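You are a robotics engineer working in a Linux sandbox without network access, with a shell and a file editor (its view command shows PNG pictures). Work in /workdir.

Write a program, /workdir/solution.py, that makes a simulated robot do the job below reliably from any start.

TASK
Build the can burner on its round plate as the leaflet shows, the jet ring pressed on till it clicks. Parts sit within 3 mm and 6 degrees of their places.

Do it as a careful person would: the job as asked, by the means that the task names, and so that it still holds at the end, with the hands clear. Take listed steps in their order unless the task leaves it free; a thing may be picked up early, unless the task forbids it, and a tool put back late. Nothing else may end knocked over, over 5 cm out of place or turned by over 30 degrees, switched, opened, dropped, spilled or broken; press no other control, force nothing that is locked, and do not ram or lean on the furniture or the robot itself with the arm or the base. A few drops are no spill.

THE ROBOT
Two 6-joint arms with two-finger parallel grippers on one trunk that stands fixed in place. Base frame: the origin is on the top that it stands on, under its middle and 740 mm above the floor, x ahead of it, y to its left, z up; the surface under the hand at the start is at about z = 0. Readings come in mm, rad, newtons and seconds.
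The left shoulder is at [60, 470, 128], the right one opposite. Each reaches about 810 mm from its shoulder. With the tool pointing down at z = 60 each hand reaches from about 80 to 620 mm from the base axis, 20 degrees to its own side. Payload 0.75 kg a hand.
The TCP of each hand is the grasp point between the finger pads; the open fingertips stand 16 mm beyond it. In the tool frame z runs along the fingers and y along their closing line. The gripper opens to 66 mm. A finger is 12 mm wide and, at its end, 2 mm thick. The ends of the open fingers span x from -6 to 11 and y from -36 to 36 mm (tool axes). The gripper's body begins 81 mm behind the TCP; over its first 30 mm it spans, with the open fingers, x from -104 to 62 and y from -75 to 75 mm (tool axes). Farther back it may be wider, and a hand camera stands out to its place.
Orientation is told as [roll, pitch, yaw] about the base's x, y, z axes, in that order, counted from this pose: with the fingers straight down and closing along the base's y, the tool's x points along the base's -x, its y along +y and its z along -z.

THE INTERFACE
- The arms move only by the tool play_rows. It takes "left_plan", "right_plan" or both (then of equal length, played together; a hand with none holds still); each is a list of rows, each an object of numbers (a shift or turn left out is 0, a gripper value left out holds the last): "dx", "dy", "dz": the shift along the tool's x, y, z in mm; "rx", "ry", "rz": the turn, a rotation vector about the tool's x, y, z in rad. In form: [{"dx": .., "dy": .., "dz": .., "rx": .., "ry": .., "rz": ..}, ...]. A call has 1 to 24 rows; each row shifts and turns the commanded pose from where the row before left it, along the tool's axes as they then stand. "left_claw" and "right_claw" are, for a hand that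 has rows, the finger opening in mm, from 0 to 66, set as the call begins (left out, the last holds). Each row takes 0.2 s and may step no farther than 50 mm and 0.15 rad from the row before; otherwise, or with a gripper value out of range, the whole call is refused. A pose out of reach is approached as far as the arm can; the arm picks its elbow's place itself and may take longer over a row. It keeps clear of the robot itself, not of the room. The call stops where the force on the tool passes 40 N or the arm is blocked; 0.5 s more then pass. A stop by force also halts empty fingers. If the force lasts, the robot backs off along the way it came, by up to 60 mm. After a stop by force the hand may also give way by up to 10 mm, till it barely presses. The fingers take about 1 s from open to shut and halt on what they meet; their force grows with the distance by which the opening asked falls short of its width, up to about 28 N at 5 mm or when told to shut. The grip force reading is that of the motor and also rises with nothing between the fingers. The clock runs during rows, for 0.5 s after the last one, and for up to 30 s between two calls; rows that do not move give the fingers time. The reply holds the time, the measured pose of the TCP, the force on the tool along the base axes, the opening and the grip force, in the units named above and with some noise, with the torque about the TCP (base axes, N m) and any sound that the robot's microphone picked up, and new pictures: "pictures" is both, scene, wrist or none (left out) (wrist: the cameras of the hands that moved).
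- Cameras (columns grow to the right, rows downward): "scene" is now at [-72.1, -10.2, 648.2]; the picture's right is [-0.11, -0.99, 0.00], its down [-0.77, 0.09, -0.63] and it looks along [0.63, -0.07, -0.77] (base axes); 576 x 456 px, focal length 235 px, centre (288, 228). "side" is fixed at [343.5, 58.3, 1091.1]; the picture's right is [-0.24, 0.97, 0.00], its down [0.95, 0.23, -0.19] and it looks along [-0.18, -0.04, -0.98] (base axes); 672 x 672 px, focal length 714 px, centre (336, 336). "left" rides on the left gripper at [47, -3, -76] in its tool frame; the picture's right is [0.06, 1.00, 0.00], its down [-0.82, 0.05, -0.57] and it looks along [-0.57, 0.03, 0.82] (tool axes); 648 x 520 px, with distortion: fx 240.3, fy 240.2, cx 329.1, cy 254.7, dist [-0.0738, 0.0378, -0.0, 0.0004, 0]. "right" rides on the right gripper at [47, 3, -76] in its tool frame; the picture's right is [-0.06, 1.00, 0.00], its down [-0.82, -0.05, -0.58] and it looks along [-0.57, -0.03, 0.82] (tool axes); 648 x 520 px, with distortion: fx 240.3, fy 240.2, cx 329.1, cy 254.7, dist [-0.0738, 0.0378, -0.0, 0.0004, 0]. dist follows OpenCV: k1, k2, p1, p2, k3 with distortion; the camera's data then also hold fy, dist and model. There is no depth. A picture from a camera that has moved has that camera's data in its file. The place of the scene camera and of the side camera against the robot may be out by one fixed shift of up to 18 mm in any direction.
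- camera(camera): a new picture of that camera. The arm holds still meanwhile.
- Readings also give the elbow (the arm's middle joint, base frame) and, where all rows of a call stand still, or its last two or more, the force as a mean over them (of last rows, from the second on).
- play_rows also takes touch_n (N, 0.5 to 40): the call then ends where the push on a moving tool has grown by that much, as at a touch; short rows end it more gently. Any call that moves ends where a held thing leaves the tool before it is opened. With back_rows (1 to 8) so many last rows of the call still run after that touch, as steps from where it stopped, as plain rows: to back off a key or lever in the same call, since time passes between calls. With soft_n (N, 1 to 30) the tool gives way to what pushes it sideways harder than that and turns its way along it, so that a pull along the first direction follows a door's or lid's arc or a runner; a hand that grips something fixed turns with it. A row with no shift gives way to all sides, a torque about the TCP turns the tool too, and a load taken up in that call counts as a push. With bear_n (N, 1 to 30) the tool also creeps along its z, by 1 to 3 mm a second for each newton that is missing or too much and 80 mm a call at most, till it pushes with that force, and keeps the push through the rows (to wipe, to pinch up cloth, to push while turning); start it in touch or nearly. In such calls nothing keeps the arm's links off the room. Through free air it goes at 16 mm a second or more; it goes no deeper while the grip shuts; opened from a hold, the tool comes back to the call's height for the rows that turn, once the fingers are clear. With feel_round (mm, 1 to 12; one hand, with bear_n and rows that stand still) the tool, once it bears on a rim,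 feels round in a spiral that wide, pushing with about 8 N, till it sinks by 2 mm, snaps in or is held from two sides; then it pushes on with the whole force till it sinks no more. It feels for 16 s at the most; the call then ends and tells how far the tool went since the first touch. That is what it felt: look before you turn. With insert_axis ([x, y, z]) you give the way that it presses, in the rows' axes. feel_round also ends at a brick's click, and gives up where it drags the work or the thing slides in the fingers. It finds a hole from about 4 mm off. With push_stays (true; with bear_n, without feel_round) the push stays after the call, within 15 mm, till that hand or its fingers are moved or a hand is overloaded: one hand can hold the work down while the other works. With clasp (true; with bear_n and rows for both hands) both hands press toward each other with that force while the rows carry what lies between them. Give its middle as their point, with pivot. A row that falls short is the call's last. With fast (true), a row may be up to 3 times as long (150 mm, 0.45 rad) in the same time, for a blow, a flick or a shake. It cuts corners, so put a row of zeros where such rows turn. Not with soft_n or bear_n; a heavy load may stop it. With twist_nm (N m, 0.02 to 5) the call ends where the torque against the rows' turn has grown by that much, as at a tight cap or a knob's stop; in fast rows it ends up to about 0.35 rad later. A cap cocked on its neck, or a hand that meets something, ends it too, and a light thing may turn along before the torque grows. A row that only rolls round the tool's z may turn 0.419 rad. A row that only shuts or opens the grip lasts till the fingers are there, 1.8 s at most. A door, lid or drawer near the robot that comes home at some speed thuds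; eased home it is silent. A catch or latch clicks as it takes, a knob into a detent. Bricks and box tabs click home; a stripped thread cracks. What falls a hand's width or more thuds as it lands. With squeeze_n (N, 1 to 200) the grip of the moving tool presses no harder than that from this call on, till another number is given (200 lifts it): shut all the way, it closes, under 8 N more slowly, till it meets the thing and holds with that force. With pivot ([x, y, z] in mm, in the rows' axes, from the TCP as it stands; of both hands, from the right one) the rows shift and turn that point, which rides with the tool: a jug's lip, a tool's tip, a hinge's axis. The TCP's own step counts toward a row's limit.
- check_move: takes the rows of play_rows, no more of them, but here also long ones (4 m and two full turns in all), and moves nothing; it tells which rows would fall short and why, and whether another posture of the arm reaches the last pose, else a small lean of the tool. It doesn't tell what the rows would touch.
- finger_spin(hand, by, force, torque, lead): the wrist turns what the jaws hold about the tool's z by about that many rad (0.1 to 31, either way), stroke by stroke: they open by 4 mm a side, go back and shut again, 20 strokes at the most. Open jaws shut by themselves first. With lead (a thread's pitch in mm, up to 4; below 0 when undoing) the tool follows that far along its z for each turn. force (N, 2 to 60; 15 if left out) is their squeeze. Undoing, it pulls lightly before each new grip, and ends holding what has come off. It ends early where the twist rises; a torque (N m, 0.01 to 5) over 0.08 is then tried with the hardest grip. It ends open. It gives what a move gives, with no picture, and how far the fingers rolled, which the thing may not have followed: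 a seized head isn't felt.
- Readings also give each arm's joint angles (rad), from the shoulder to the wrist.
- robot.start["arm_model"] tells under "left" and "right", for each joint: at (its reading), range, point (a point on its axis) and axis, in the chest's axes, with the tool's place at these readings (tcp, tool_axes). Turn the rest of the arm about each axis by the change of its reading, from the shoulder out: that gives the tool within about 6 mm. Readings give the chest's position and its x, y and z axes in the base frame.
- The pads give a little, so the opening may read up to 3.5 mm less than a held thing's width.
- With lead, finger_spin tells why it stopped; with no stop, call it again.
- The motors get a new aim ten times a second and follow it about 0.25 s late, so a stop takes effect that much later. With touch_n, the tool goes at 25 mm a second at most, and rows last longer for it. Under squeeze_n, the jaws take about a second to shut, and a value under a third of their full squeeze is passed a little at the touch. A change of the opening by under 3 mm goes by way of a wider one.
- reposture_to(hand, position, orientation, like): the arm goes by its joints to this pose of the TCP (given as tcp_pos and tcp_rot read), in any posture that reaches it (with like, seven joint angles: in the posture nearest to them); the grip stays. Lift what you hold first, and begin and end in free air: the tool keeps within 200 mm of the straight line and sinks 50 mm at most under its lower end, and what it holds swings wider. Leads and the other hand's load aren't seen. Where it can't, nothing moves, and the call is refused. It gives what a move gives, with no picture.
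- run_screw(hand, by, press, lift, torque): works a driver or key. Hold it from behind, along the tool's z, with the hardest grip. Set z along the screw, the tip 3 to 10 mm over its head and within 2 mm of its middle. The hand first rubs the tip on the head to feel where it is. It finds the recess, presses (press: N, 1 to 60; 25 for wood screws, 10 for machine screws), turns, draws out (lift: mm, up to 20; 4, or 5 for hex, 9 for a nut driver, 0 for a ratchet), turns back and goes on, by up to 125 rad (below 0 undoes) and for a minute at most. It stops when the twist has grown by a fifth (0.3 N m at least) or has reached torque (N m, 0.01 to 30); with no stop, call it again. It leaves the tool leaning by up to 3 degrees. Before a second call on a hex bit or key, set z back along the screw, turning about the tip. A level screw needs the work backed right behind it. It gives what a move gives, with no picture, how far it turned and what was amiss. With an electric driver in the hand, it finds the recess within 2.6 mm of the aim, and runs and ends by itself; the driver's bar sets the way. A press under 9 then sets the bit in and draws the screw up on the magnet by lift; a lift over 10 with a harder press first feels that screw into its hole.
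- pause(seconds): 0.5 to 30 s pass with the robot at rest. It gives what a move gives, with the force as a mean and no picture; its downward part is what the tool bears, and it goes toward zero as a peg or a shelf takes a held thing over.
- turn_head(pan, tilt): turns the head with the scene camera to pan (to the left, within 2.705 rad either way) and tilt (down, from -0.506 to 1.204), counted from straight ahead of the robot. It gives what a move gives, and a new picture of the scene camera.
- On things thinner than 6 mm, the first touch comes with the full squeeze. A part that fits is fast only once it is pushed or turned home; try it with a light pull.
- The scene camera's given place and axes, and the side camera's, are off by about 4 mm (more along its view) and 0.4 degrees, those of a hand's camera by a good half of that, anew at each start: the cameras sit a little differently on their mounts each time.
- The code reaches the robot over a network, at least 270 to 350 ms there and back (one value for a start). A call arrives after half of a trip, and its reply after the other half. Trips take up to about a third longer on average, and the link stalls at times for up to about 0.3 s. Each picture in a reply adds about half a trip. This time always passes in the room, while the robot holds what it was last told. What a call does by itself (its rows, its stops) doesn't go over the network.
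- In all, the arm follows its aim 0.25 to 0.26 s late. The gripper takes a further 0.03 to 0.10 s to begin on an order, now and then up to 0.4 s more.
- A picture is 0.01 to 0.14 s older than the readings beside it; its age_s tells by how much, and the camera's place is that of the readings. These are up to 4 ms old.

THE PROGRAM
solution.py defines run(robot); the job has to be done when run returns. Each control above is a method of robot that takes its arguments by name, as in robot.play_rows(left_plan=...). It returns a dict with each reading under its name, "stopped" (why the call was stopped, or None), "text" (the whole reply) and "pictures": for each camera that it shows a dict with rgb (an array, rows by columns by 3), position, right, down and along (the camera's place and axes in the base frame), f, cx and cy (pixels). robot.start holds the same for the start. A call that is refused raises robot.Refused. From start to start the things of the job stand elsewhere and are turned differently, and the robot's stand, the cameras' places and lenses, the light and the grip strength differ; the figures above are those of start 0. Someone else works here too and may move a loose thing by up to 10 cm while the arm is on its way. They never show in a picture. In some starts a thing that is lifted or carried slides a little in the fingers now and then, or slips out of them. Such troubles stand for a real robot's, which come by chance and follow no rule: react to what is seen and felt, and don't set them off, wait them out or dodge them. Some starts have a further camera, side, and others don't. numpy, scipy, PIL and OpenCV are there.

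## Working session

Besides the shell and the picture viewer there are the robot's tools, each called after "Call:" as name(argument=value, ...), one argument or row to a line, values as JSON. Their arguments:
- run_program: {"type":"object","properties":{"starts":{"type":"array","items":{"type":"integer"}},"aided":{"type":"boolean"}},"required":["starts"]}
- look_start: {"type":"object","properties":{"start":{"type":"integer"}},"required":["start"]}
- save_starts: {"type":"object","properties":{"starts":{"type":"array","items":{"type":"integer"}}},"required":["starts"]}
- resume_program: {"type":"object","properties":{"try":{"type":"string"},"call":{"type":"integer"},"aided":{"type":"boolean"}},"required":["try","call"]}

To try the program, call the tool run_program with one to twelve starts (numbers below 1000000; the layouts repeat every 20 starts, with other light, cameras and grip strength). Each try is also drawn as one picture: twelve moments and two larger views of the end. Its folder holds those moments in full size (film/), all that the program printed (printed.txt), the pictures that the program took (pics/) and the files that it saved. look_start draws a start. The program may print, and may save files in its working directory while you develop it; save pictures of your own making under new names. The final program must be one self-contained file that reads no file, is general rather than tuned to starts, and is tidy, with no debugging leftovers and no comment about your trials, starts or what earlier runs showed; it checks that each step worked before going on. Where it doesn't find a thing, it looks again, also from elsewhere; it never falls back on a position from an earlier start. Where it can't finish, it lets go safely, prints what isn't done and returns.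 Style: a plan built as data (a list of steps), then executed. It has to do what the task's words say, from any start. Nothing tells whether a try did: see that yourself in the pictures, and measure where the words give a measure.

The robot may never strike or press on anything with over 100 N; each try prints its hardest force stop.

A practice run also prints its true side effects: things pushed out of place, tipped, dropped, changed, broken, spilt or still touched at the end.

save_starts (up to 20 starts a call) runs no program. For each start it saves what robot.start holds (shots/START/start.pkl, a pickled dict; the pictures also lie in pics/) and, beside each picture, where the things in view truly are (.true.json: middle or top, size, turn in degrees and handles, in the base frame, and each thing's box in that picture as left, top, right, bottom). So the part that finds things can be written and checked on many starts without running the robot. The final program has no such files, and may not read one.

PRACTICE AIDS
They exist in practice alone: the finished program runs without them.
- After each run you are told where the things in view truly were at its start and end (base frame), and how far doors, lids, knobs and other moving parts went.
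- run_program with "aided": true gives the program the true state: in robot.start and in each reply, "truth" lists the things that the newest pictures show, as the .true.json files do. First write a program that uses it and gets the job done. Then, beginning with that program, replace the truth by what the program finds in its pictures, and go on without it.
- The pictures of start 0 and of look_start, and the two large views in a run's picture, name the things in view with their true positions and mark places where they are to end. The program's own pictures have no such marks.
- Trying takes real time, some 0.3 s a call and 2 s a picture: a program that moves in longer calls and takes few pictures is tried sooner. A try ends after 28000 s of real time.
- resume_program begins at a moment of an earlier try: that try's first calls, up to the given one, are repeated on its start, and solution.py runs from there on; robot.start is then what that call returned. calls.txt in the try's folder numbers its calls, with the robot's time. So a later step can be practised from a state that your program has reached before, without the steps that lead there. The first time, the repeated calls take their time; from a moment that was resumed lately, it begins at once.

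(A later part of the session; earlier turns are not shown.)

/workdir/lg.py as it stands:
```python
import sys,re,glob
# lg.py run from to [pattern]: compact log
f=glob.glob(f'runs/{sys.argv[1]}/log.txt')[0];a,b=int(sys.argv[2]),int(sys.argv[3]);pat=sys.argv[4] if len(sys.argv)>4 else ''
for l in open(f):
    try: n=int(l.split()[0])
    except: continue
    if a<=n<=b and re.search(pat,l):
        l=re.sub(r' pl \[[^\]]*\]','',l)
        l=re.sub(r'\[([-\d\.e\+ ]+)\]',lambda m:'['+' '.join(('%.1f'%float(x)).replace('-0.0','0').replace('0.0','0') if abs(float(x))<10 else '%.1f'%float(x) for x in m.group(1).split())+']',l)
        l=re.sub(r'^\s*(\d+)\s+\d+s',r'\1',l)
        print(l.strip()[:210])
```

Call:
run_program(
  starts=[59,60,61,62,63,64,65,66,67,76,77,87],
)

```text
start 59: the program ran to its end; ended at 617 s after 201 calls; force stops 0; side effects: none; picture: runs/024_start59/film.png
truly, at the start (base frame, mm): blue fuel cup middle [142.0, 148.0, 9.0], turned 175.0 degrees; black felt wick middle [366.0, 275.0, 22.0], turned 93.0 degrees; copper inner wall middle [237.0, 181.0, 26.0], turned 104.0 degrees; brass filler plug middle [230.0, -227.0, 19.0], turned 167.0 degrees; steel pot support middle [355.0, -120.0, 48.0], turned -90.0 degrees; brass pot support middle [430.0, -120.0, 48.0], turned -90.0 degrees; red jet ring middle [321.0, -245.0, 24.0], turned 102.0 degrees; steel priming plate middle [309.0, 80.0, 20.0], turned -90.0 degrees; can burner board middle [344.0, 80.0, 12.0], turned -90.0 degrees; can burner leaflet middle [610.0, 95.0, 133.0], turned -89.0 degrees
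truly, at the end (base frame, mm): blue fuel cup middle [309.0, 80.0, 26.0], turned -171.0 degrees; black felt wick middle [308.0, 80.0, 33.0], turned 81.0 degrees; copper inner wall middle [309.0, 80.0, 37.0], turned 91.0 degrees; brass filler plug middle [309.0, 80.0, 60.0], turned -178.0 degrees; steel pot support middle [309.0, 80.0, 56.0], turned -90.0 degrees; brass pot support middle [310.0, 80.0, 56.0], turned 180.0 degrees; red jet ring middle [309.0, 80.0, 42.0], turned 109.0 degrees; teal pack towel middle [165.0, -662.0, 21.0], its own corners [[262.0, -581.0, 1.0], [236.0, -655.0, 1.0], [125.0, -764.0, 18.0], [182.0, -591.0, 7.0]], 22% lying open; blue bandana middle [470.0, -668.0, 25.0], its own corners [[526.0, -628.0, 38.0], [614.0, -643.0, 8.0], [357.0, -646.0, 91.0], [341.0, -705.0, 0.0]], 21% lying open; steel priming plate middle [309.0, 80.0, 20.0], turned -90.0 degrees; can burner board middle [344.0, 80.0, 12.0], turned -90.0 degrees; can burner leaflet middle [610.0, 95.0, 133.0], turned -89.0 degrees
The can burner is built.

start 60: the program ran to its end; ended at 612 s after 188 calls; force stops 0; side effects: none; picture: runs/024_start60/film.png
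truly, at the start (base frame, mm): blue fuel cup middle [452.0, -77.0, 18.0], turned 64.0 degrees; black felt wick middle [207.0, 198.0, 22.0], turned -5.0 degrees; copper inner wall middle [271.0, 321.0, 26.0], turned -178.0 degrees; brass filler plug middle [510.0, -305.0, 11.0], turned -63.0 degrees; steel pot support middle [355.0, -220.0, 48.0], turned -90.0 degrees; brass pot support middle [430.0, -220.0, 48.0], turned -90.0 degrees; red jet ring middle [177.0, -158.0, 21.0], turned -20.0 degrees; steel priming plate middle [309.0, -20.0, 20.0], turned -90.0 degrees; can burner board middle [344.0, -20.0, 12.0], turned -90.0 degrees; can burner leaflet middle [617.0, 46.0, 133.0], turned -90.0 degrees
truly, at the end (base frame, mm): blue fuel cup middle [309.0, -20.0, 26.0], turned 157.0 degrees; black felt wick middle [308.0, -20.0, 33.0], turned 11.0 degrees; copper inner wall middle [308.0, -20.0, 37.0], turned -166.0 degrees; brass filler plug middle [309.0, -20.0, 60.0], turned -64.0 degrees; steel pot support middle [309.0, -20.0, 56.0], turned -90.0 degrees; brass pot support middle [308.0, -20.0, 56.0], turned 180.0 degrees; red jet ring middle [309.0, -20.0, 42.0], turned -80.0 degrees; steel priming plate middle [309.0, -20.0, 20.0], turned -90.0 degrees; can burner board middle [344.0, -20.0, 12.0], turned -90.0 degrees; teal pack towel middle [165.0, -762.0, 21.0], its own corners [[262.0, -681.0, 1.0], [236.0, -755.0, 1.0], [125.0, -864.0, 18.0], [182.0, -691.0, 7.0]], 22% lying open; blue bandana middle [470.0, -768.0, 25.0], its own corners [[526.0, -728.0, 38.0], [614.0, -743.0, 8.0], [357.0, -746.0, 91.0], [341.0, -805.0, 0.0]], 21% lying open
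The can burner is built.

start 61: the program ran to its end; ended at 608 s after 192 calls; force stops 0; side effects: none; picture: runs/024_start61/film.png
truly, at the start (base frame, mm): blue fuel cup middle [385.0, -42.0, 18.0], turned 84.0 degrees; black felt wick middle [339.0, 301.0, 22.0], turned -51.0 degrees; copper inner wall middle [213.0, 198.0, 26.0], turned 108.0 degrees; brass filler plug middle [156.0, 10.0, 19.0], turned 16.0 degrees; steel pot support middle [305.0, -170.0, 48.0], turned -90.0 degrees; brass pot support middle [380.0, -170.0, 48.0], turned -90.0 degrees; red jet ring middle [207.0, -233.0, 24.0], turned -112.0 degrees; can burner board middle [294.0, 30.0, 12.0], turned -90.0 degrees; steel priming plate middle [259.0, 30.0, 20.0], turned -90.0 degrees; can burner leaflet middle [566.0, 35.0, 133.0], turned -89.0 degrees
truly, at the end (base frame, mm): blue fuel cup middle [259.0, 29.0, 26.0], turned 105.0 degrees; black felt wick middle [259.0, 29.0, 33.0], turned -66.0 degrees; copper inner wall middle [259.0, 29.0, 37.0], turned 121.0 degrees; brass filler plug middle [259.0, 29.0, 60.0], turned 14.0 degrees; steel pot support middle [259.0, 30.0, 56.0], turned -90.0 degrees; brass pot support middle [258.0, 30.0, 56.0], turned 180.0 degrees; red jet ring middle [259.0, 29.0, 42.0], turned -126.0 degrees; blue bandana middle [420.0, -718.0, 25.0], its own corners [[476.0, -678.0, 38.0], [564.0, -693.0, 8.0], [307.0, -696.0, 91.0], [291.0, -755.0, 0.0]], 21% lying open; teal pack towel middle [115.0, -712.0, 21.0], its own corners [[212.0, -631.0, 1.0], [186.0, -705.0, 1.0], [75.0, -814.0, 18.0], [132.0, -641.0, 7.0]], 22% lying open; steel priming plate middle [259.0, 30.0, 20.0], turned -90.0 degrees; can burner board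 middle [294.0, 30.0, 12.0], turned -90.0 degrees
The can burner is built.

start 62: the program ran to its end; ended at 646 s after 207 calls; force stops 0; side effects: none; picture: runs/024_start62/film.png
truly, at the start (base frame, mm): blue fuel cup middle [176.0, -133.0, 14.0], turned -72.0 degrees; black felt wick middle [368.0, 143.0, 22.0], turned -36.0 degrees; copper inner wall middle [150.0, 16.0, 18.0], turned -91.0 degrees; brass filler plug middle [262.0, -319.0, 19.0], turned 153.0 degrees; steel pot support middle [355.0, -220.0, 48.0], turned -90.0 degrees; brass pot support middle [430.0, -220.0, 48.0], turned -90.0 degrees; red jet ring middle [437.0, 12.0, 24.0], turned 66.0 degrees; steel priming plate middle [309.0, -20.0, 20.0], turned -90.0 degrees; can burner board middle [344.0, -20.0, 12.0], turned -90.0 degrees; can burner leaflet middle [619.0, 24.0, 133.0], turned -91.0 degrees
truly, at the end (base frame, mm): blue fuel cup middle [309.0, -20.0, 26.0], turned -84.0 degrees; black felt wick middle [309.0, -19.0, 33.0], turned -23.0 degrees; copper inner wall middle [309.0, -19.0, 37.0], turned -99.0 degrees; brass filler plug middle [308.0, -20.0, 60.0], turned 166.0 degrees; steel pot support middle [309.0, -20.0, 56.0], turned -90.0 degrees; brass pot support middle [309.0, -20.0, 56.0], turned -180.0 degrees; red jet ring middle [309.0, -20.0, 42.0], turned 65.0 degrees; steel priming plate middle [309.0, -20.0, 20.0], turned -90.0 degrees; can burner board middle [344.0, -20.0, 12.0], turned -90.0 degrees; teal pack towel middle [165.0, -762.0, 21.0], its own corners [[261.0, -681.0, 1.0], [236.0, -755.0, 1.0], [125.0, -864.0, 18.0], [182.0, -691.0, 7.0]], 22% lying open; blue bandana middle [470.0, -768.0, 25.0], its own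 corners [[526.0, -728.0, 38.0], [613.0, -743.0, 8.0], [357.0, -746.0, 91.0], [341.0, -805.0, 0.0]], 21% lying open
The can burner is built.

start 63: the program ran to its end; ended at 596 s after 187 calls; force stops 0; side effects: none; picture: runs/024_start63/film.png
truly, at the start (base frame, mm): blue fuel cup middle [150.0, 140.0, 9.0], turned 158.0 degrees; black felt wick middle [370.0, 279.0, 22.0], turned 89.0 degrees; copper inner wall middle [341.0, 348.0, 26.0], turned 104.0 degrees; brass filler plug middle [180.0, -110.0, 14.0], turned 51.0 degrees; steel pot support middle [355.0, -170.0, 48.0], turned -90.0 degrees; brass pot support middle [430.0, -170.0, 48.0], turned -90.0 degrees; red jet ring middle [160.0, 35.0, 15.0], turned -71.0 degrees; steel priming plate middle [309.0, 30.0, 20.0], turned -90.0 degrees; can burner board middle [344.0, 30.0, 12.0], turned -90.0 degrees; can burner leaflet middle [610.0, -46.0, 133.0], turned -89.0 degrees
truly, at the end (base frame, mm): blue fuel cup middle [309.0, 30.0, 26.0], turned -177.0 degrees; black felt wick middle [309.0, 30.0, 33.0], turned 89.0 degrees; copper inner wall middle [309.0, 30.0, 37.0], turned 71.0 degrees; brass filler plug middle [309.0, 30.0, 60.0], turned -39.0 degrees; steel pot support middle [309.0, 30.0, 56.0], turned -90.0 degrees; brass pot support middle [309.0, 30.0, 56.0], turned 180.0 degrees; red jet ring middle [309.0, 30.0, 42.0], turned -54.0 degrees; teal pack towel middle [165.0, -712.0, 21.0], its own corners [[261.0, -631.0, 1.0], [236.0, -705.0, 1.0], [125.0, -814.0, 18.0], [182.0, -641.0, 7.0]], 22% lying open; blue bandana middle [470.0, -718.0, 25.0], its own corners [[526.0, -678.0, 38.0], [613.0, -693.0, 8.0], [357.0, -696.0, 91.0], [341.0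, -755.0, 0.0]], 21% lying open; steel priming plate middle [309.0, 30.0, 20.0], turned -90.0 degrees; can burner board middle [344.0, 30.0, 12.0], turned -90.0 degrees
The can burner is built.

start 64: the program ran to its end; ended at 563 s after 179 calls; force stops 0; side effects: none; picture: runs/024_start64/film.png
truly, at the start (base frame, mm): blue fuel cup middle [381.0, 365.0, 18.0], turned -46.0 degrees; black felt wick middle [440.0, 209.0, 22.0], turned -33.0 degrees; copper inner wall middle [292.0, 331.0, 26.0], turned 50.0 degrees; brass filler plug middle [182.0, -33.0, 15.0], turned 15.0 degrees; steel pot support middle [355.0, -120.0, 48.0], turned -90.0 degrees; brass pot support middle [430.0, -120.0, 48.0], turned -90.0 degrees; red jet ring middle [181.0, -186.0, 21.0], turned 102.0 degrees; steel priming plate middle [309.0, 80.0, 20.0], turned -90.0 degrees; can burner board middle [344.0, 80.0, 12.0], turned -90.0 degrees; can burner leaflet middle [604.0, 80.0, 133.0], turned -90.0 degrees
truly, at the end (base frame, mm): blue fuel cup middle [309.0, 80.0, 26.0], turned -72.0 degrees; black felt wick middle [308.0, 80.0, 33.0], turned -63.0 degrees; copper inner wall middle [308.0, 80.0, 37.0], turned 34.0 degrees; brass filler plug middle [309.0, 81.0, 60.0], turned 132.0 degrees; steel pot support middle [309.0, 81.0, 56.0], turned -90.0 degrees; brass pot support middle [309.0, 80.0, 56.0], turned 180.0 degrees; red jet ring middle [309.0, 80.0, 42.0], turned 52.0 degrees; teal pack towel middle [165.0, -662.0, 21.0], its own corners [[262.0, -581.0, 1.0], [236.0, -655.0, 1.0], [125.0, -764.0, 18.0], [182.0, -591.0, 7.0]], 22% lying open; blue bandana middle [470.0, -668.0, 25.0], its own corners [[526.0, -628.0, 38.0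], [614.0, -643.0, 8.0], [357.0, -646.0, 91.0], [341.0, -705.0, 0.0]], 21% lying open; steel priming plate middle [309.0, 80.0, 20.0], turned -90.0 degrees; can burner board middle [344.0, 80.0, 12.0], turned -90.0 degrees
The can burner is built.

start 65: the program ran to its end; ended at 550 s after 176 calls; force stops 0; side effects: none; picture: runs/024_start65/film.png
truly, at the start (base frame, mm): blue fuel cup middle [174.0, 132.0, 14.0], turned -42.0 degrees; black felt wick middle [294.0, 317.0, 22.0], turned -86.0 degrees; copper inner wall middle [217.0, 253.0, 26.0], turned 42.0 degrees; brass filler plug middle [179.0, -23.0, 11.0], turned 22.0 degrees; steel pot support middle [355.0, -220.0, 48.0], turned -90.0 degrees; brass pot support middle [430.0, -220.0, 48.0], turned -90.0 degrees; red jet ring middle [239.0, -154.0, 24.0], turned 57.0 degrees; steel priming plate middle [309.0, -20.0, 20.0], turned -90.0 degrees; can burner board middle [344.0, -20.0, 12.0], turned -90.0 degrees; can burner leaflet middle [607.0, -8.0, 133.0], turned -90.0 degrees
truly, at the end (base frame, mm): blue fuel cup middle [309.0, -20.0, 26.0], turned -16.0 degrees; black felt wick middle [309.0, -19.0, 33.0], turned -84.0 degrees; copper inner wall middle [309.0, -19.0, 37.0], turned 87.0 degrees; brass filler plug middle [309.0, -19.0, 60.0], turned 8.0 degrees; steel pot support middle [309.0, -20.0, 56.0], turned -90.0 degrees; brass pot support middle [308.0, -20.0, 56.0], turned 180.0 degrees; red jet ring middle [309.0, -20.0, 42.0], turned 57.0 degrees; steel priming plate middle [309.0, -20.0, 20.0], turned -90.0 degrees; can burner board middle [344.0, -20.0, 12.0], turned -90.0 degrees; teal pack towel middle [165.0, -762.0, 21.0], its own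 corners [[261.0, -681.0, 1.0], [236.0, -755.0, 1.0], [125.0, -864.0, 18.0], [182.0, -691.0, 7.0]], 22% lying open; blue bandana middle [470.0, -768.0, 25.0], its own corners [[526.0, -728.0, 38.0], [613.0, -743.0, 8.0], [357.0, -746.0, 91.0], [341.0, -805.0, 0.0]], 21% lying open
The can burner is built.

start 66: the program ran to its end; ended at 565 s after 180 calls; force stops 0; side effects: none; picture: runs/024_start66/film.png
truly, at the start (base frame, mm): blue fuel cup middle [362.0, 257.0, 18.0], turned 13.0 degrees; black felt wick middle [198.0, 27.0, 22.0], turned 6.0 degrees; copper inner wall middle [232.0, 251.0, 26.0], turned 1.0 degrees; brass filler plug middle [443.0, -121.0, 19.0], turned -97.0 degrees; steel pot support middle [355.0, -220.0, 48.0], turned -90.0 degrees; brass pot support middle [430.0, -220.0, 48.0], turned -90.0 degrees; red jet ring middle [219.0, -162.0, 24.0], turned -80.0 degrees; steel priming plate middle [309.0, -20.0, 20.0], turned -90.0 degrees; can burner board middle [344.0, -20.0, 12.0], turned -90.0 degrees; can burner leaflet middle [610.0, -30.0, 133.0], turned -88.0 degrees
truly, at the end (base frame, mm): blue fuel cup middle [309.0, -20.0, 26.0], turned 0.0 degrees; black felt wick middle [309.0, -20.0, 33.0], turned 18.0 degrees; copper inner wall middle [309.0, -20.0, 37.0], turned 16.0 degrees; brass filler plug middle [309.0, -20.0, 60.0], turned 7.0 degrees; steel pot support middle [309.0, -20.0, 56.0], turned -90.0 degrees; brass pot support middle [309.0, -20.0, 56.0], turned 180.0 degrees; red jet ring middle [309.0, -20.0, 42.0], turned -96.0 degrees; steel priming plate middle [309.0, -20.0, 20.0], turned -90.0 degrees; can burner board middle [344.0, -20.0, 12.0], turned -90.0 degrees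; teal pack towel middle [165.0, -762.0, 21.0], its own corners [[262.0, -681.0, 1.0], [236.0, -755.0, 1.0], [125.0, -864.0, 18.0], [182.0, -691.0, 7.0]], 22% lying open; blue bandana middle [470.0, -768.0, 25.0], its own corners [[526.0, -728.0, 38.0], [614.0, -743.0, 8.0], [357.0, -746.0, 91.0], [341.0, -805.0, 0.0]], 21% lying open
The can burner is built.

start 67: the program ran to its end; ended at 776 s after 232 calls; force stops 0; side effects: none; picture: runs/024_start67/film.png
truly, at the start (base frame, mm): blue fuel cup middle [265.0, 358.0, 18.0], turned -178.0 degrees; black felt wick middle [332.0, 318.0, 22.0], turned -171.0 degrees; copper inner wall middle [127.0, 54.0, 21.0], turned -27.0 degrees; brass filler plug middle [243.0, -182.0, 19.0], turned -56.0 degrees; steel pot support middle [305.0, -120.0, 48.0], turned -90.0 degrees; brass pot support middle [380.0, -120.0, 48.0], turned -90.0 degrees; red jet ring middle [327.0, -220.0, 24.0], turned -167.0 degrees; can burner board middle [294.0, 80.0, 12.0], turned -90.0 degrees; steel priming plate middle [259.0, 80.0, 20.0], turned -90.0 degrees; can burner leaflet middle [554.0, 80.0, 133.0], turned -90.0 degrees
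truly, at the end (base frame, mm): blue fuel cup middle [258.0, 80.0, 26.0], turned -116.0 degrees; black felt wick middle [259.0, 80.0, 33.0], turned 176.0 degrees; copper inner wall middle [259.0, 80.0, 37.0], turned 7.0 degrees; brass filler plug middle [259.0, 80.0, 60.0], turned -24.0 degrees; steel pot support middle [259.0, 80.0, 56.0], turned -90.0 degrees; brass pot support middle [258.0, 80.0, 56.0], turned 180.0 degrees; red jet ring middle [258.0, 80.0, 42.0], turned 151.0 degrees; blue bandana middle [420.0, -668.0, 25.0], its own corners [[476.0, -628.0, 38.0], [564.0, -643.0, 8.0], [307.0, -646.0, 91.0], [291.0, -705.0, 0.0]], 21% lying open; steel priming plate middle [259.0, 80.0, 20.0], turned -90.0 degrees; teal pack towel middle [115.0, -662.0, 21.0], its own corners [[212.0, -581.0, 1.0], [186.0, -655.0, 1.0], [75.0, -764.0, 18.0], [132.0, -591.0, 7.0]], 22% lying open; can burner board middle [294.0, 80.0, 12.0], turned -90.0 degrees; can burner leaflet middle [554.0, 80.0, 133.0], turned -90.0 degrees
Trouble: the blue fuel cup lies so that no hand can take it.
The can burner is built.

start 76: the program ran to its end; ended at 581 s after 186 calls; force stops 0; side effects: none; picture: runs/024_start76/film.png
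truly, at the start (base frame, mm): blue fuel cup middle [421.0, 47.0, 18.0], turned -69.0 degrees; black felt wick middle [241.0, 354.0, 22.0], turned 16.0 degrees; copper inner wall middle [181.0, 50.0, 22.0], turned 28.0 degrees; brass filler plug middle [298.0, -208.0, 19.0], turned -158.0 degrees; steel pot support middle [355.0, -120.0, 48.0], turned -90.0 degrees; brass pot support middle [430.0, -120.0, 48.0], turned -90.0 degrees; red jet ring middle [203.0, -202.0, 24.0], turned 74.0 degrees; steel priming plate middle [309.0, 80.0, 20.0], turned -90.0 degrees; can burner board middle [344.0, 80.0, 12.0], turned -90.0 degrees; can burner leaflet middle [617.0, -1.0, 133.0], turned -91.0 degrees
truly, at the end (base frame, mm): blue fuel cup middle [309.0, 80.0, 26.0], turned -72.0 degrees; black felt wick middle [309.0, 80.0, 33.0], turned 89.0 degrees; copper inner wall middle [309.0, 79.0, 37.0], turned 143.0 degrees; brass filler plug middle [309.0, 79.0, 60.0], turned -149.0 degrees; steel pot support middle [309.0, 80.0, 56.0], turned -90.0 degrees; brass pot support middle [309.0, 80.0, 56.0], turned 180.0 degrees; red jet ring middle [309.0, 80.0, 42.0], turned 55.0 degrees; teal pack towel middle [165.0, -662.0, 21.0], its own corners [[261.0, -581.0, 1.0], [236.0, -655.0, 1.0], [125.0, -764.0, 18.0], [182.0, -591.0, 7.0]], 22% lying open; blue bandana middle [470.0, -668.0, 25.0], its own corners [[526.0, -628.0, 38.0], [613.0, -643.0, 8.0], [357.0, -646.0, 91.0], [341.0, -705.0, 0.0]], 21% lying open; steel priming plate middle [309.0, 80.0, 20.0], turned -90.0 degrees; can burner board middle [344.0, 80.0, 12.0], turned -90.0 degrees
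The can burner is built.

start 77: the program ran to its end; ended at 746 s after 235 calls; force stops 0; side effects: none; picture: runs/024_start77/film.png
truly, at the start (base frame, mm): blue fuel cup middle [162.0, -156.0, 9.0], turned -81.0 degrees; black felt wick middle [413.0, 154.0, 22.0], turned -155.0 degrees; copper inner wall middle [206.0, 230.0, 26.0], turned -106.0 degrees; brass filler plug middle [287.0, -142.0, 19.0], turned -171.0 degrees; steel pot support middle [355.0, -220.0, 48.0], turned -90.0 degrees; brass pot support middle [430.0, -220.0, 48.0], turned -90.0 degrees; red jet ring middle [173.0, 18.0, 20.0], turned 37.0 degrees; steel priming plate middle [309.0, -20.0, 20.0], turned -90.0 degrees; can burner board middle [344.0, -20.0, 12.0], turned -90.0 degrees; can burner leaflet middle [610.0, -14.0, 133.0], turned -89.0 degrees
truly, at the end (base frame, mm): blue fuel cup middle [309.0, -20.0, 26.0], turned -91.0 degrees; black felt wick middle [309.0, -20.0, 33.0], turned -156.0 degrees; copper inner wall middle [309.0, -20.0, 37.0], turned -90.0 degrees; brass filler plug middle [309.0, -19.0, 60.0], turned -126.0 degrees; steel pot support middle [309.0, -20.0, 56.0], turned -90.0 degrees; brass pot support middle [310.0, -20.0, 56.0], turned -180.0 degrees; red jet ring middle [309.0, -20.0, 42.0], turned -106.0 degrees; steel priming plate middle [309.0, -20.0, 20.0], turned -90.0 degrees; can burner board middle [344.0, -20.0, 12.0], turned -90.0 degrees; teal pack towel middle [165.0, -762.0, 21.0], its own corners [[262.0, -681.0, 1.0], [236.0, -755.0, 1.0], [125.0, -864.0, 18.0], [182.0, -691.0, 7.0]], 22% lying open; blue bandana middle [470.0, -768.0, 25.0], its own corners [[526.0, -728.0, 38.0], [614.0, -743.0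, 8.0], [357.0, -746.0, 91.0], [341.0, -805.0, 0.0]], 21% lying open
Trouble: the fingers missed the copper inner wall.
Trouble: the right arm stopped: stopped in row 8 (right hand): the held thing left the tool; the commanded pose is now the measured one.
The can burner is built.

start 87: the program ran to its end; ended at 908 s after 263 calls; force stops 0; side effects: none; picture: runs/024_start87/film.png
truly, at the start (base frame, mm): blue fuel cup middle [265.0, 358.0, 18.0], turned -178.0 degrees; black felt wick middle [332.0, 318.0, 22.0], turned -171.0 degrees; copper inner wall middle [127.0, 54.0, 21.0], turned -27.0 degrees; brass filler plug middle [243.0, -182.0, 19.0], turned -56.0 degrees; steel pot support middle [305.0, -120.0, 48.0], turned -90.0 degrees; brass pot support middle [380.0, -120.0, 48.0], turned -90.0 degrees; red jet ring middle [327.0, -220.0, 24.0], turned -167.0 degrees; can burner leaflet middle [554.0, 80.0, 133.0], turned -90.0 degrees; can burner board middle [294.0, 80.0, 12.0], turned -90.0 degrees; steel priming plate middle [259.0, 80.0, 20.0], turned -90.0 degrees
truly, at the end (base frame, mm): blue fuel cup middle [259.0, 80.0, 26.0], turned -41.0 degrees; black felt wick middle [259.0, 81.0, 33.0], turned -180.0 degrees; copper inner wall middle [260.0, 80.0, 37.0], turned 38.0 degrees; brass filler plug middle [259.0, 80.0, 60.0], turned -21.0 degrees; steel pot support middle [259.0, 81.0, 56.0], turned -90.0 degrees; brass pot support middle [259.0, 80.0, 56.0], turned -180.0 degrees; red jet ring middle [259.0, 80.0, 42.0], turned 150.0 degrees; blue bandana middle [420.0, -668.0, 25.0], its own corners [[476.0, -628.0, 38.0], [563.0, -643.0, 8.0], [307.0, -646.0, 91.0], [291.0, -705.0, 0.0]], 21%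 lying open; steel priming plate middle [259.0, 80.0, 20.0], turned -90.0 degrees; teal pack towel middle [115.0, -662.0, 21.0], its own corners [[211.0, -581.0, 1.0], [186.0, -655.0, 1.0], [75.0, -764.0, 18.0], [132.0, -591.0, 7.0]], 22% lying open; can burner board middle [294.0, 80.0, 12.0], turned -90.0 degrees; can burner leaflet middle [554.0, 80.0, 133.0], turned -90.0 degrees
Trouble: the brass pot support does not go in.
The can burner is built.
```

```bash
cd /workdir; python3 lg.py 024_start67 15 60 'detect|grip|TROUB|examine cup' | uniq -c | cut -c6-130 | head -24; echo; python3 lg.py 024_start77 50 200 'detect wall|grip wall|TROUB|examine wall' | cut -c1-130 | head -14; echo; python3 lg.py 024_start87 15 260 'detect|TROUB|grip' | uniq -c | cut -c6-100; python3 gs.py '024*'
```

```text
 1 18 detect wall 0.35 [243.0 -183.0 11.0] t31 0.30 [366.0 -163.0 15.0] t53
 1 19 detect wall 0.22 [399.0 -75.0 25.0] t95 0.20 [409.0 -149.0 33.0] t102
 1 20 detect wall 0.21 [395.0 -81.0 27.0] t90 0.14 [409.0 -60.0 32.0] t95
 1 21 detect wall 0.18 [353.0 -175.0 22.0] t89 0.17 [421.0 -267.0 13.0] t89
 1 22 detect wall 0.21 [382.0 -300.0 38.0] t89 0.18 [307.0 -99.0 10.0] t19
 1 23 detect wall 0.24 [267.0 -194.0 35.0] t33 0.23 [444.0 2.0 31.0] t90
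 1 25 detect wall 0.12 [409.0 -77.0 26.0] t90 0.11 [415.0 116.0 9.0] t15
 1 26 detect wall 0.16 [378.0 -47.0 19.0] t87 0.13 [364.0 -162.0 24.0] t84
 1 27 detect wall 0.38 [269.0 -103.0 35.0] t33 0.31 [330.0 -92.0 4.0] t13
 1 28 detect wall 0.24 [240.0 -182.0 33.0] t176 0.15 [386.0 -58.0 22.0] t90
 1 30 detect wall 0.13 [471.0 46.0 26.0] t87 0.08 [417.0 219.0 10.0] t13
 1 31 detect wall 0.19 [246.0 -182.0 7.0] t5 0.16 [386.0 -89.0 19.0] t80
 1 32 detect wall 0.38 [129.0 50.0 3.0] t18 0.23 [525.0 -154.0 19.0] t83
 1 33 detect cup 0.53 [260.0 358.0 -1.0] t10 0.20 [336.0 314.0 2.0] t21
 6 33 grip cup None
 1 34 detect cup 0.51 [259.0 358.0 2.0] t9 0.22 [452.0 324.0 34.0] t86
 1 34 grip cup ('left', 'tip [0 1.3 11.3] lean 15', 0.0)
 1 35 examine cup [254.7 352.2 12.3] axis [-1.6 -8.1] cup 0.48/176
 1 36 examine cup [255.7 356.4 17.1] axis [-0.9 -0.3] cup 0.50/164
 1 37 examine cup [256.1 355.8 17.4] axis [-0.1 -0.6] cup 0.52/174
 1 38 examine cup [256.1 355.5 17.8] axis [0 -0.5] cup 0.53/172
 1 39 examine cup [256.0 355.5 17.9] axis [0.6 -0.5] cup 0.51/173
 1 51 detect wick 0.59 [325.0 318.0 9.0] t1 0.20 [274.0 133.0 18.0] t33
 1 51 grip wick ('left', 'tip [0 1.3 15.8] lean 15', 0.0)

53 detect wall 0.28 [208.0 227.0 38.0] t179 0.15 [168.0 28.0 14.0] t24
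53 grip wall ('left', 'tip [0 1.3 24.8] lean 15', 0.0)
54 examine wall [205.9 228.0 25.9] axis [0.8 -1.1] wall 0.52/154
55 examine wall [206.0 228.1 26.4] axis [0.5 -1.2] wall 0.52/158
56 examine wall [206.2 228.1 26.5] axis [0.4 -1.1] wall 0.49/159
57 examine wall [206.1 228.2 26.9] axis [0.5 -1.1] wall 0.49/158
58 examine wall [205.9 228.5 27.3] axis [0.3 -1.1] wall 0.49/160
73 detect wall 0.60 [308.0 -22.0 19.0] t1 0.19 [362.0 -158.0 17.0] t107
73 grip wall ('right', 'tip [0 1.3 24.8] lean 15', 0.0)
74 examine wall [308.5 -21.4 35.9] axis [0.4 0.7] wall 0.78/113
75 examine wall [308.9 -20.7 35.9] axis [-0.1 -0.1] wall 0.70/122
76 examine wall [308.5 -21.3 36.5] axis [0.5 0.2] wall 0.69/117
77 examine wall [308.6 -21.0 36.5] axis [0.3 0.2] wall 0.67/116
78 examine wall [308.7 -21.1 36.6] axis [0.5 0.3] wall 0.66/115

 1 18 detect wall 0.28 [229.0 -177.0 9.0] t3 0.26 [402.0 -187.0 26.0] t92
 1 19 detect wall 0.19 [405.0 -149.0 14.0] t88 0.18 [400.0 -81.0 26.0] t92
 1 20 detect wall 0.15 [299.0 -94.0 30.0] t89 0.14 [386.0 -162.0 25.0] t93
 1 21 detect wall 0.30 [339.0 -170.0 27.0] t90 0.11 [419.0 -305.0 20.0] t92
 1 22 detect wall 0.20 [400.0 -171.0 21.0] t89 0.15 [384.0 -175.0 16.0] t88
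 1 23 detect wall 0.24 [333.0 -215.0 18.0] t103 0.21 [383.0 -302.0 36.0] t90
 1 24 detect wall 0.24 [268.0 -195.0 33.0] t33 0.23 [274.0 -103.0 24.0] t41
 1 25 detect wall 0.24 [369.0 -76.0 4.0] t47 0.23 [237.0 -190.0 12.0] t6
 1 26 detect wall 0.21 [383.0 -59.0 17.0] t84 0.18 [429.0 -152.0 12.0] t34
 1 27 detect wall 0.14 [417.0 76.0 13.0] t17 0.11 [425.0 -249.0 11.0] t17
 1 28 detect wall 0.23 [380.0 -158.0 33.0] t88 0.16 [327.0 -49.0 14.0] t90
 1 29 detect wall 0.27 [327.0 322.0 1.0] t9 0.26 [312.0 295.0 11.0] t1
 1 32 detect wall 0.21 [290.0 9.0 9.0] t33 0.16 [455.0 293.0 29.0] t86
 1 33 detect wall 0.14 [474.0 45.0 21.0] t88 0.12 [415.0 80.0 30.0] t87
 1 34 detect wall 0.17 [397.0 -64.0 14.0] t41 0.12 [302.0 80.0 16.0] t107
 1 35 detect wall 0.49 [130.0 48.0 3.0] t19 0.25 [512.0 -149.0 23.0] t82
 1 36 detect cup 0.60 [263.0 355.0 3.0] t19 0.29 [455.0 305.0 42.0] t82
 1 36 grip cup ('left', 'tip [0 1.3 11.3] lean 15', 0.0)
 1 54 detect wick 0.68 [326.0 317.0 11.0] t1 0.23 [254.0 135.0 19.0] t31
 1 54 grip wick ('left', 'tip [0 1.3 15.8] lean 15', 0.0)
 1 72 detect wall 0.48 [129.0 49.0 3.0] t19 0.20 [314.0 -205.0 12.0] t17
 1 72 grip wall None
 1 72 grip wall ('right', 'tip [0 -1.6 25.1] lean -18', 2.2)
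 1 91 detect wall 0.61 [181.0 -33.0 7.0] t1 0.17 [342.0 377.0 39.0] t161
 1 91 grip wall ('right', 'tip [0 1.3 24.8] lean 15', 0.0)
 1 110 detect ring 0.67 [326.0 -223.0 6.0] t0 0.21 [459.0 -448.0 15.0] t33
 1 110 grip ring ('right', 'tip [0 1.3 10.3] lean 15', 0.0)
 1 142 detect plug 0.58 [241.0 -185.0 8.0] t3 0.17 [388.0 -133.0 19.0] t36
 1 142 grip plug ('right', 'tip [0 1.3 11.8] lean 15', 0.0)
 1 159 detect steel 0.53 [302.0 -123.0 9.0] t1 0.18 [408.0 18.0 14.0] t110
 1 159 grip steel ('right', 'tip [0 1.3 63.3] lean 15', 0.0)
 1 192 detect brass 0.51 [378.0 -122.0 8.0] t1 0.07 [257.0 55.0 5.0] t52
 1 192 grip brass ('right', 'tip [0 -25.1 63.9] lean 22', 2.2666666666666666)
 1 219 TROUBLE in insert the brass pot support does not go in
 1 232 detect brass 0.50 [378.0 -121.0 8.0] t0
 1 232 grip brass ('right', 'tip [0 -25.1 63.9] lean 22', 2.2666666666666666)
cup n 12 steps 5.2 final [0.04 0.37 0.79] turn-back heights []
wick n 12 steps 6.7 final [0.89 2.37 2.83] turn-back heights []
wall n 12 steps 8.0 final [1.88 4.08 4.71] turn-back heights []
ring n 12 steps 7.5 final [1.21 2.41 3.54] turn-back heights [23.1]
plug n 12 steps 6.7 final [-0.27  0.32  0.87] turn-back heights [ 7.  11.1]
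steel n 12 steps 7.7 final [-0.1   0.72  2.61] turn-back heights [11.5 13.9 14.6]
brass n 12 steps 8.2 final [-0.25  0.5   0.87] turn-back heights [13.2 25.5]
step 1 radial,tangential mean [-1.29 -0.04] sd [1.18 0.98]
step 2 radial,tangential mean [-0.22  0.09] sd [0.68 0.69]
step 3 radial,tangential mean [-0.05 -0.06] sd [0.79 0.59]
corr 2-3 [np.float64(0.275607730279039), np.float64(0.325676000872129)]
```

```bash
cd /workdir && ls && wc -l src/* && cat lg.py && cat build.py
```

```text
an1.py
an10.py
an2.py
an3.py
an4.py
an5.py
an6.py
an7.py
an8.py
an9.py
build.py
col.py
cov.py
cov2.py
dev.py
dev2.py
e1.py
e2.py
e3.py
e4.py
e5.py
e6.py
e7.py
ed.py
ev1.py
ev2.py
ev3.py
ev4.py
ev5.py
ev6.py
ev7.py
ev8.py
gs.py
ja.py
lg.py
lib0.py
lib1.py
mont.py
moves.py
old_g_find_truth.py
pics
plot.py
refine.py
res.py
runs
shots
show.py
show_truth.py
slides.py
solution.py
src
src_019
src_022
st2.py
start0
t.py
t1.py
t2.py
t3.py
t4.py
t5.py
t6.py
v
   87 src/a_head.py
  204 src/b_shapes.py
  208 src/c_vision.py
  199 src/d_arm.py
   83 src/e_parts.py
  150 src/f_bench.py
  161 src/g_find.py
  201 src/h_hand.py
  237 src/i_job.py
 1530 total
import sys,re,glob
# lg.py run from to [pattern]: compact log
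f=glob.glob(f'runs/{sys.argv[1]}/log.txt')[0];a,b=int(sys.argv[2]),int(sys.argv[3]);pat=sys.argv[4] if len(sys.argv)>4 else ''
for l in open(f):
    try: n=int(l.split()[0])
    except: continue
    if a<=n<=b and re.search(pat,l):
        l=re.sub(r' pl \[[^\]]*\]','',l)
        l=re.sub(r'\[([-\d\.e\+ ]+)\]',lambda m:'['+' '.join(('%.1f'%float(x)).replace('-0.0','0').replace('0.0','0') if abs(float(x))<10 else '%.1f'%float(x) for x in m.group(1).split())+']',l)
        l=re.sub(r'^\s*(\d+)\s+\d+s',r'\1',l)
        print(l.strip()[:210])
import sys,glob
# usage: build.py [extra files appended]   (-core: leave out the job)
args=sys.argv[1:]
files=sorted(glob.glob('src/?_*.py'))
if '-core' in args: args.remove('-core'); files=files[:4]
out='solution.py'
if '-o' in args: i=args.index('-o'); out=args[i+1]; del args[i:i+2]
open(out,'w').write('\n\n'.join(open(f).read() for f in files+args))
```

```bash
cd /workdir && cat src/i_job.py
```

```text
# ---------------------------------------------------------------- the job

TRIES = 6
SEATED = (2, 2, 2, 0.05, 0.05, 0.03)


class Builder(Handler):
    """The steps of the job."""

    def seat_of(self, part, height):
        """Where a part belongs, in the plate's frame, while it is this high over its place.

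        It starts centred on the part that takes it. The steel support leans in its slots,
        and the brass one leans with it till their notches have met.
        """
        lead = np.zeros(6)
        if part is BRASS:
            lead[4] = 0.85 * self.built[STEEL][0, 2]
        elif part in GUIDES:
            lead[:2] = self.built[GUIDES[part]][:2, 3]
        return shift(z=height) @ twist(lead * np.clip(height / 8, 0, 1)) @ part.seat

    def sight(self, part, views):
        """Fits a part at its place."""
        for view in views:
            view.blockers = [(PLATE, self.plate), *self.things(part)]
        seat = self.plate @ part.seat
        views = [view for view in views if not part.shape.edge_on(view.eye(seat))]
        return best_of(fit(part.shape, views, seat, SEATED, start=seat @ turn(y=lean))
                       for lean in (-0.06, 0, 0.06))

    def measure(self, arm, watcher):
        """Measures the plate and the held part in the same pictures."""
        views = [arm.view]
        self.plate = self.follow_plate(arm.view)
        if watcher:
            watcher.look()
            watcher.view.pose = self.plate @ inv(self.follow_plate(watcher.view)) @ watcher.view.pose
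            views.append(watcher.view)
        self.follow_load(arm, views)
        if arm.load is BRASS:
            self.built[STEEL] = inv(self.plate) @ self.sight(STEEL, views).pose

    def insert(self, arm):
        """Carries a part to its place and lowers it in, correcting by sight at each step.

        A part that is off the middle at the gate, or catches, is lifted and lowered anew.
        The other hand watches if this one sees the part edge-on.
        """
        part = arm.load
        gate = part.entry + 2.5
        goal = self.stance(arm, part, self.plate @ part.seat, arm.held, arm.width + 9, gate + 2 * STEP)[1]
        if goal is None:
            raise Trouble(f"the {part.name} is held so that it cannot reach its place")
        spin = inv(self.plate @ part.seat) @ goal

        def hand_at(height):
            return self.plate @ self.seat_of(part, height) @ spin @ inv(arm.held)

        aim, leeway = gate + 3 * STEP, 1.4
        self.travel(arm, hand_at(aim), look=True)
        watcher = self.other(arm) if arm.sees_edge_on(part.shape, arm.held) else None
        if watcher:
            middle = apply(self.plate, 40 * UP)
            self.look_at(watcher, middle, 235, -45 * watcher.sign - watcher.bearing(middle) / DEG, 40)
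        for _ in range(45):
            self.measure(arm, watcher)
            arm.focus = arm.held[:3, 3]
            miss = (inv(self.plate) @ arm.tool @ arm.held - self.seat_of(part, aim))[:3, 3]
            height, last = aim + miss[2], aim
            if height < (part.caught if arm.push else part.slack):
                return self.let_go(arm)
            if height > max(aim + STEP, gate) or arm.room(hand_at(aim)) < -0.15:
                break
            behind = aim < part.entry and miss[2] > 3.5 or aim == part.slack - 2
            if behind and arm.push or aim == gate and norm(miss[:2]) > leeway or aim > gate > height:
                aim, leeway = gate + 2 * STEP, leeway + 0.3
            elif not behind:
                aim = max(aim - STEP, part.slack - 2)
            learn = 0 if aim >= last else FREE if aim > part.entry else TOUCHING
            arm.move(hand_at(aim), 3.9, look=True, learn=learn, push=4 * (behind and aim == last))
        raise Trouble(f"the {part.name} does not go in")

    def look_at_plate(self, yaw=45):
        """A view of the burner from between two slots, with the plate measured in it."""
        arm = min(self.arms, key=lambda arm: apart(arm.tool, self.plate))
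        self.park(self.other(arm))
        middle = apply(self.plate, 35 * UP)
        self.look_at(arm, middle, 165, -yaw * arm.sign - arm.bearing(middle) / DEG, 27)
        self.plate = self.follow_plate(arm.view)
        return arm.view

    def check(self, part, view):
        """Notes a part as built in if it sits right, else as loose. False if it is not at the plate."""
        seat, seen = self.plate @ part.seat, self.sight(part, [view])
        askew = best_of(refine(part.shape, view, seat @ shift(z=share * part.entry)) for share in (0.3, 0.9))
        if askew.evidence > 1.25 * seen.evidence + 5 and askew.quality > seen.quality:
            seen = askew
        off = inv(seat) @ seen.pose
        there = rating(part.shape, view, seen) > (0.2 if part in self.built else AS_EXPECTED)
        if there and norm(off[:2, 3]) < 2.7 and abs(off[2, 3]) < 2.7 and tilt_of(off) < 5.5 * DEG:
            self.loose.pop(part, None)
            self.built[part] = inv(self.plate) @ seen.pose
        else:
            self.built.pop(part, None)
            self.loose[part] = seen.pose
        return there

    def take_up_again(self):
        """After a mishap: frees the hands, and checks the burner from the top down to what still sits."""
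        self.recover()
        if self.built:
            view = self.look_at_plate()
            for part in reversed(KIT):
                if part in self.built and self.check(part, view) and part in self.built:
                    return

    def add(self, part):
        """Finds a part and builds it in, till it is seen to sit in its place."""
        for _ in range(4):
            at_place = part in self.loose and apart(self.loose[part], self.plate) < 40
            if not (at_place and self.check(part, self.look_at_plate())):
                self.locate(part)
            if part in self.built:
                return
            if any(later in self.built for later in KIT[KIT.index(part):]):
                break
            if arm := self.pick(part, part.grips(GENTLE_LEANS), self.plate @ part.seat):
                self.insert(arm)
            elif part in self.racks:
                self.insert(self.hand_over(part, self.plate @ part.seat))
            else:
                self.stand_up(part)
        raise Trouble(f"the {part.name} does not sit right")

    def touch(self, part):
        """Sets the two fingertips of a hand on a built part's top. Returns the arm."""
        def hand_at(arm, lean, height):
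            top = apply(self.plate @ self.built[part], (part.shape.size[2] + height) * UP)
            return shift(*top) @ pointing(arm.bearing(top), lean * DEG) @ shift(*-FINGERTIPS)

        def ease(arm, lean):
            room = min(arm.room(hand_at(arm, lean, 4 * STEP)), 0.2)
            return room - lean / 200 - apart(arm.tool, self.plate) / 9000

        arm, lean = max(product(self.arms, GENTLE_LEANS), key=lambda way: ease(*way))
        self.park(self.other(arm))
        arm.focus = FINGERTIPS
        self.travel(arm, hand_at(arm, lean, 4 * STEP), opening=33, look=True)
        for count in (3, 2, 1, 0):
            self.plate = self.follow_plate(arm.view)
            arm.move(hand_at(arm, lean, count * STEP), 3.6, look=True, learn=FREE if count else 0)
        if apart(arm.tool, hand_at(arm, lean, 0)) > 3:
            raise Trouble(f"the fingers missed the top of the {part.name}")
        return arm

    def press(self, part):
        """Presses a part down, a little harder each time, till it clicks."""
        if not any(arm.clicks for arm in self.arms):
            arm = self.touch(part)
            for force in range(3, 22, 3):
                if not arm.clicks:
                    arm.follow([arm.aim] * 4, push=force)
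            arm.follow([arm.aim] * 4)
            arm.move(shift(z=30) @ arm.tool, 5)
            self.check(part, self.look_at_plate())
        if part not in self.built or not any(arm.clicks for arm in self.arms):
            raise Trouble(f"the {part.name} has not clicked into place")

    def look_over(self):
        """Checks all the parts that show on the finished burner."""
        view = self.look_at_plate()
        for part in (RING, PLUG, STEEL, BRASS):
            if not self.check(part, view) or part not in self.built:
                raise Trouble(f"the {part.name} has shifted")

    def make_room(self):
        for arm in self.arms:
            arm.reset()

    def clear_hands(self):
        for arm in self.arms:
            self.park(arm)

    def give_up(self):
        """Puts down what the hands hold, and takes them clear."""
        for _ in range(TRIES):
            with suppress(Trouble, self.robot.Refused):
                self.recover()
                return self.clear_hands()


@dataclass(frozen=True)
class Step:
    text: str
    action: object
    parts: tuple = ()


PLAN = [
    Step("move the hands out of the view", Builder.make_room),
    Step("find the plate", Builder.find_work),
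    Step("calibrate the arms on the plate", Builder.calibrate),
    Step("make sure that all parts are there", Builder.count_parts),
    Step("set the fuel cup into the plate", Builder.add, (CUP,)),
    Step("put the wick into the cup", Builder.add, (WICK,)),
    Step("put the inner wall into the wick", Builder.add, (WALL,)),
    Step("set the jet ring on the cup", Builder.add, (RING,)),
    Step("press the jet ring on till it clicks", Builder.press, (RING,)),
    Step("put the filler plug in", Builder.add, (PLUG,)),
    Step("slot the steel pot support in", Builder.add, (STEEL,)),
    Step("slot the brass pot support in across it", Builder.add, (BRASS,)),
    Step("look the burner over", Builder.look_over),
    Step("take the hands clear", Builder.clear_hands),
]


def run(robot):
    """Works through the plan. After a mishap it goes on from the first step that does not hold."""
    builder, done, mishaps, upset = Builder(robot), [], [], False
    while steps := [step for step in PLAN if step not in done]:
        if mishaps.count(steps[0]) == TRIES:
            builder.give_up()
            print(f"Not done: {'; '.join(step.text for step in steps)}.")
            return
        try:
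            if upset:
                builder.take_up_again()
                done, upset = [step for step in done if set(step.parts) <= set(builder.built)], False
            else:
                steps[0].action(builder, *steps[0].parts)
                done.append(steps[0])
        except (Trouble, robot.Refused) as trouble:
            print(f"Trouble: {trouble}.")
            mishaps.append(steps[0])
            upset = True
    print("The can burner is built.")
```

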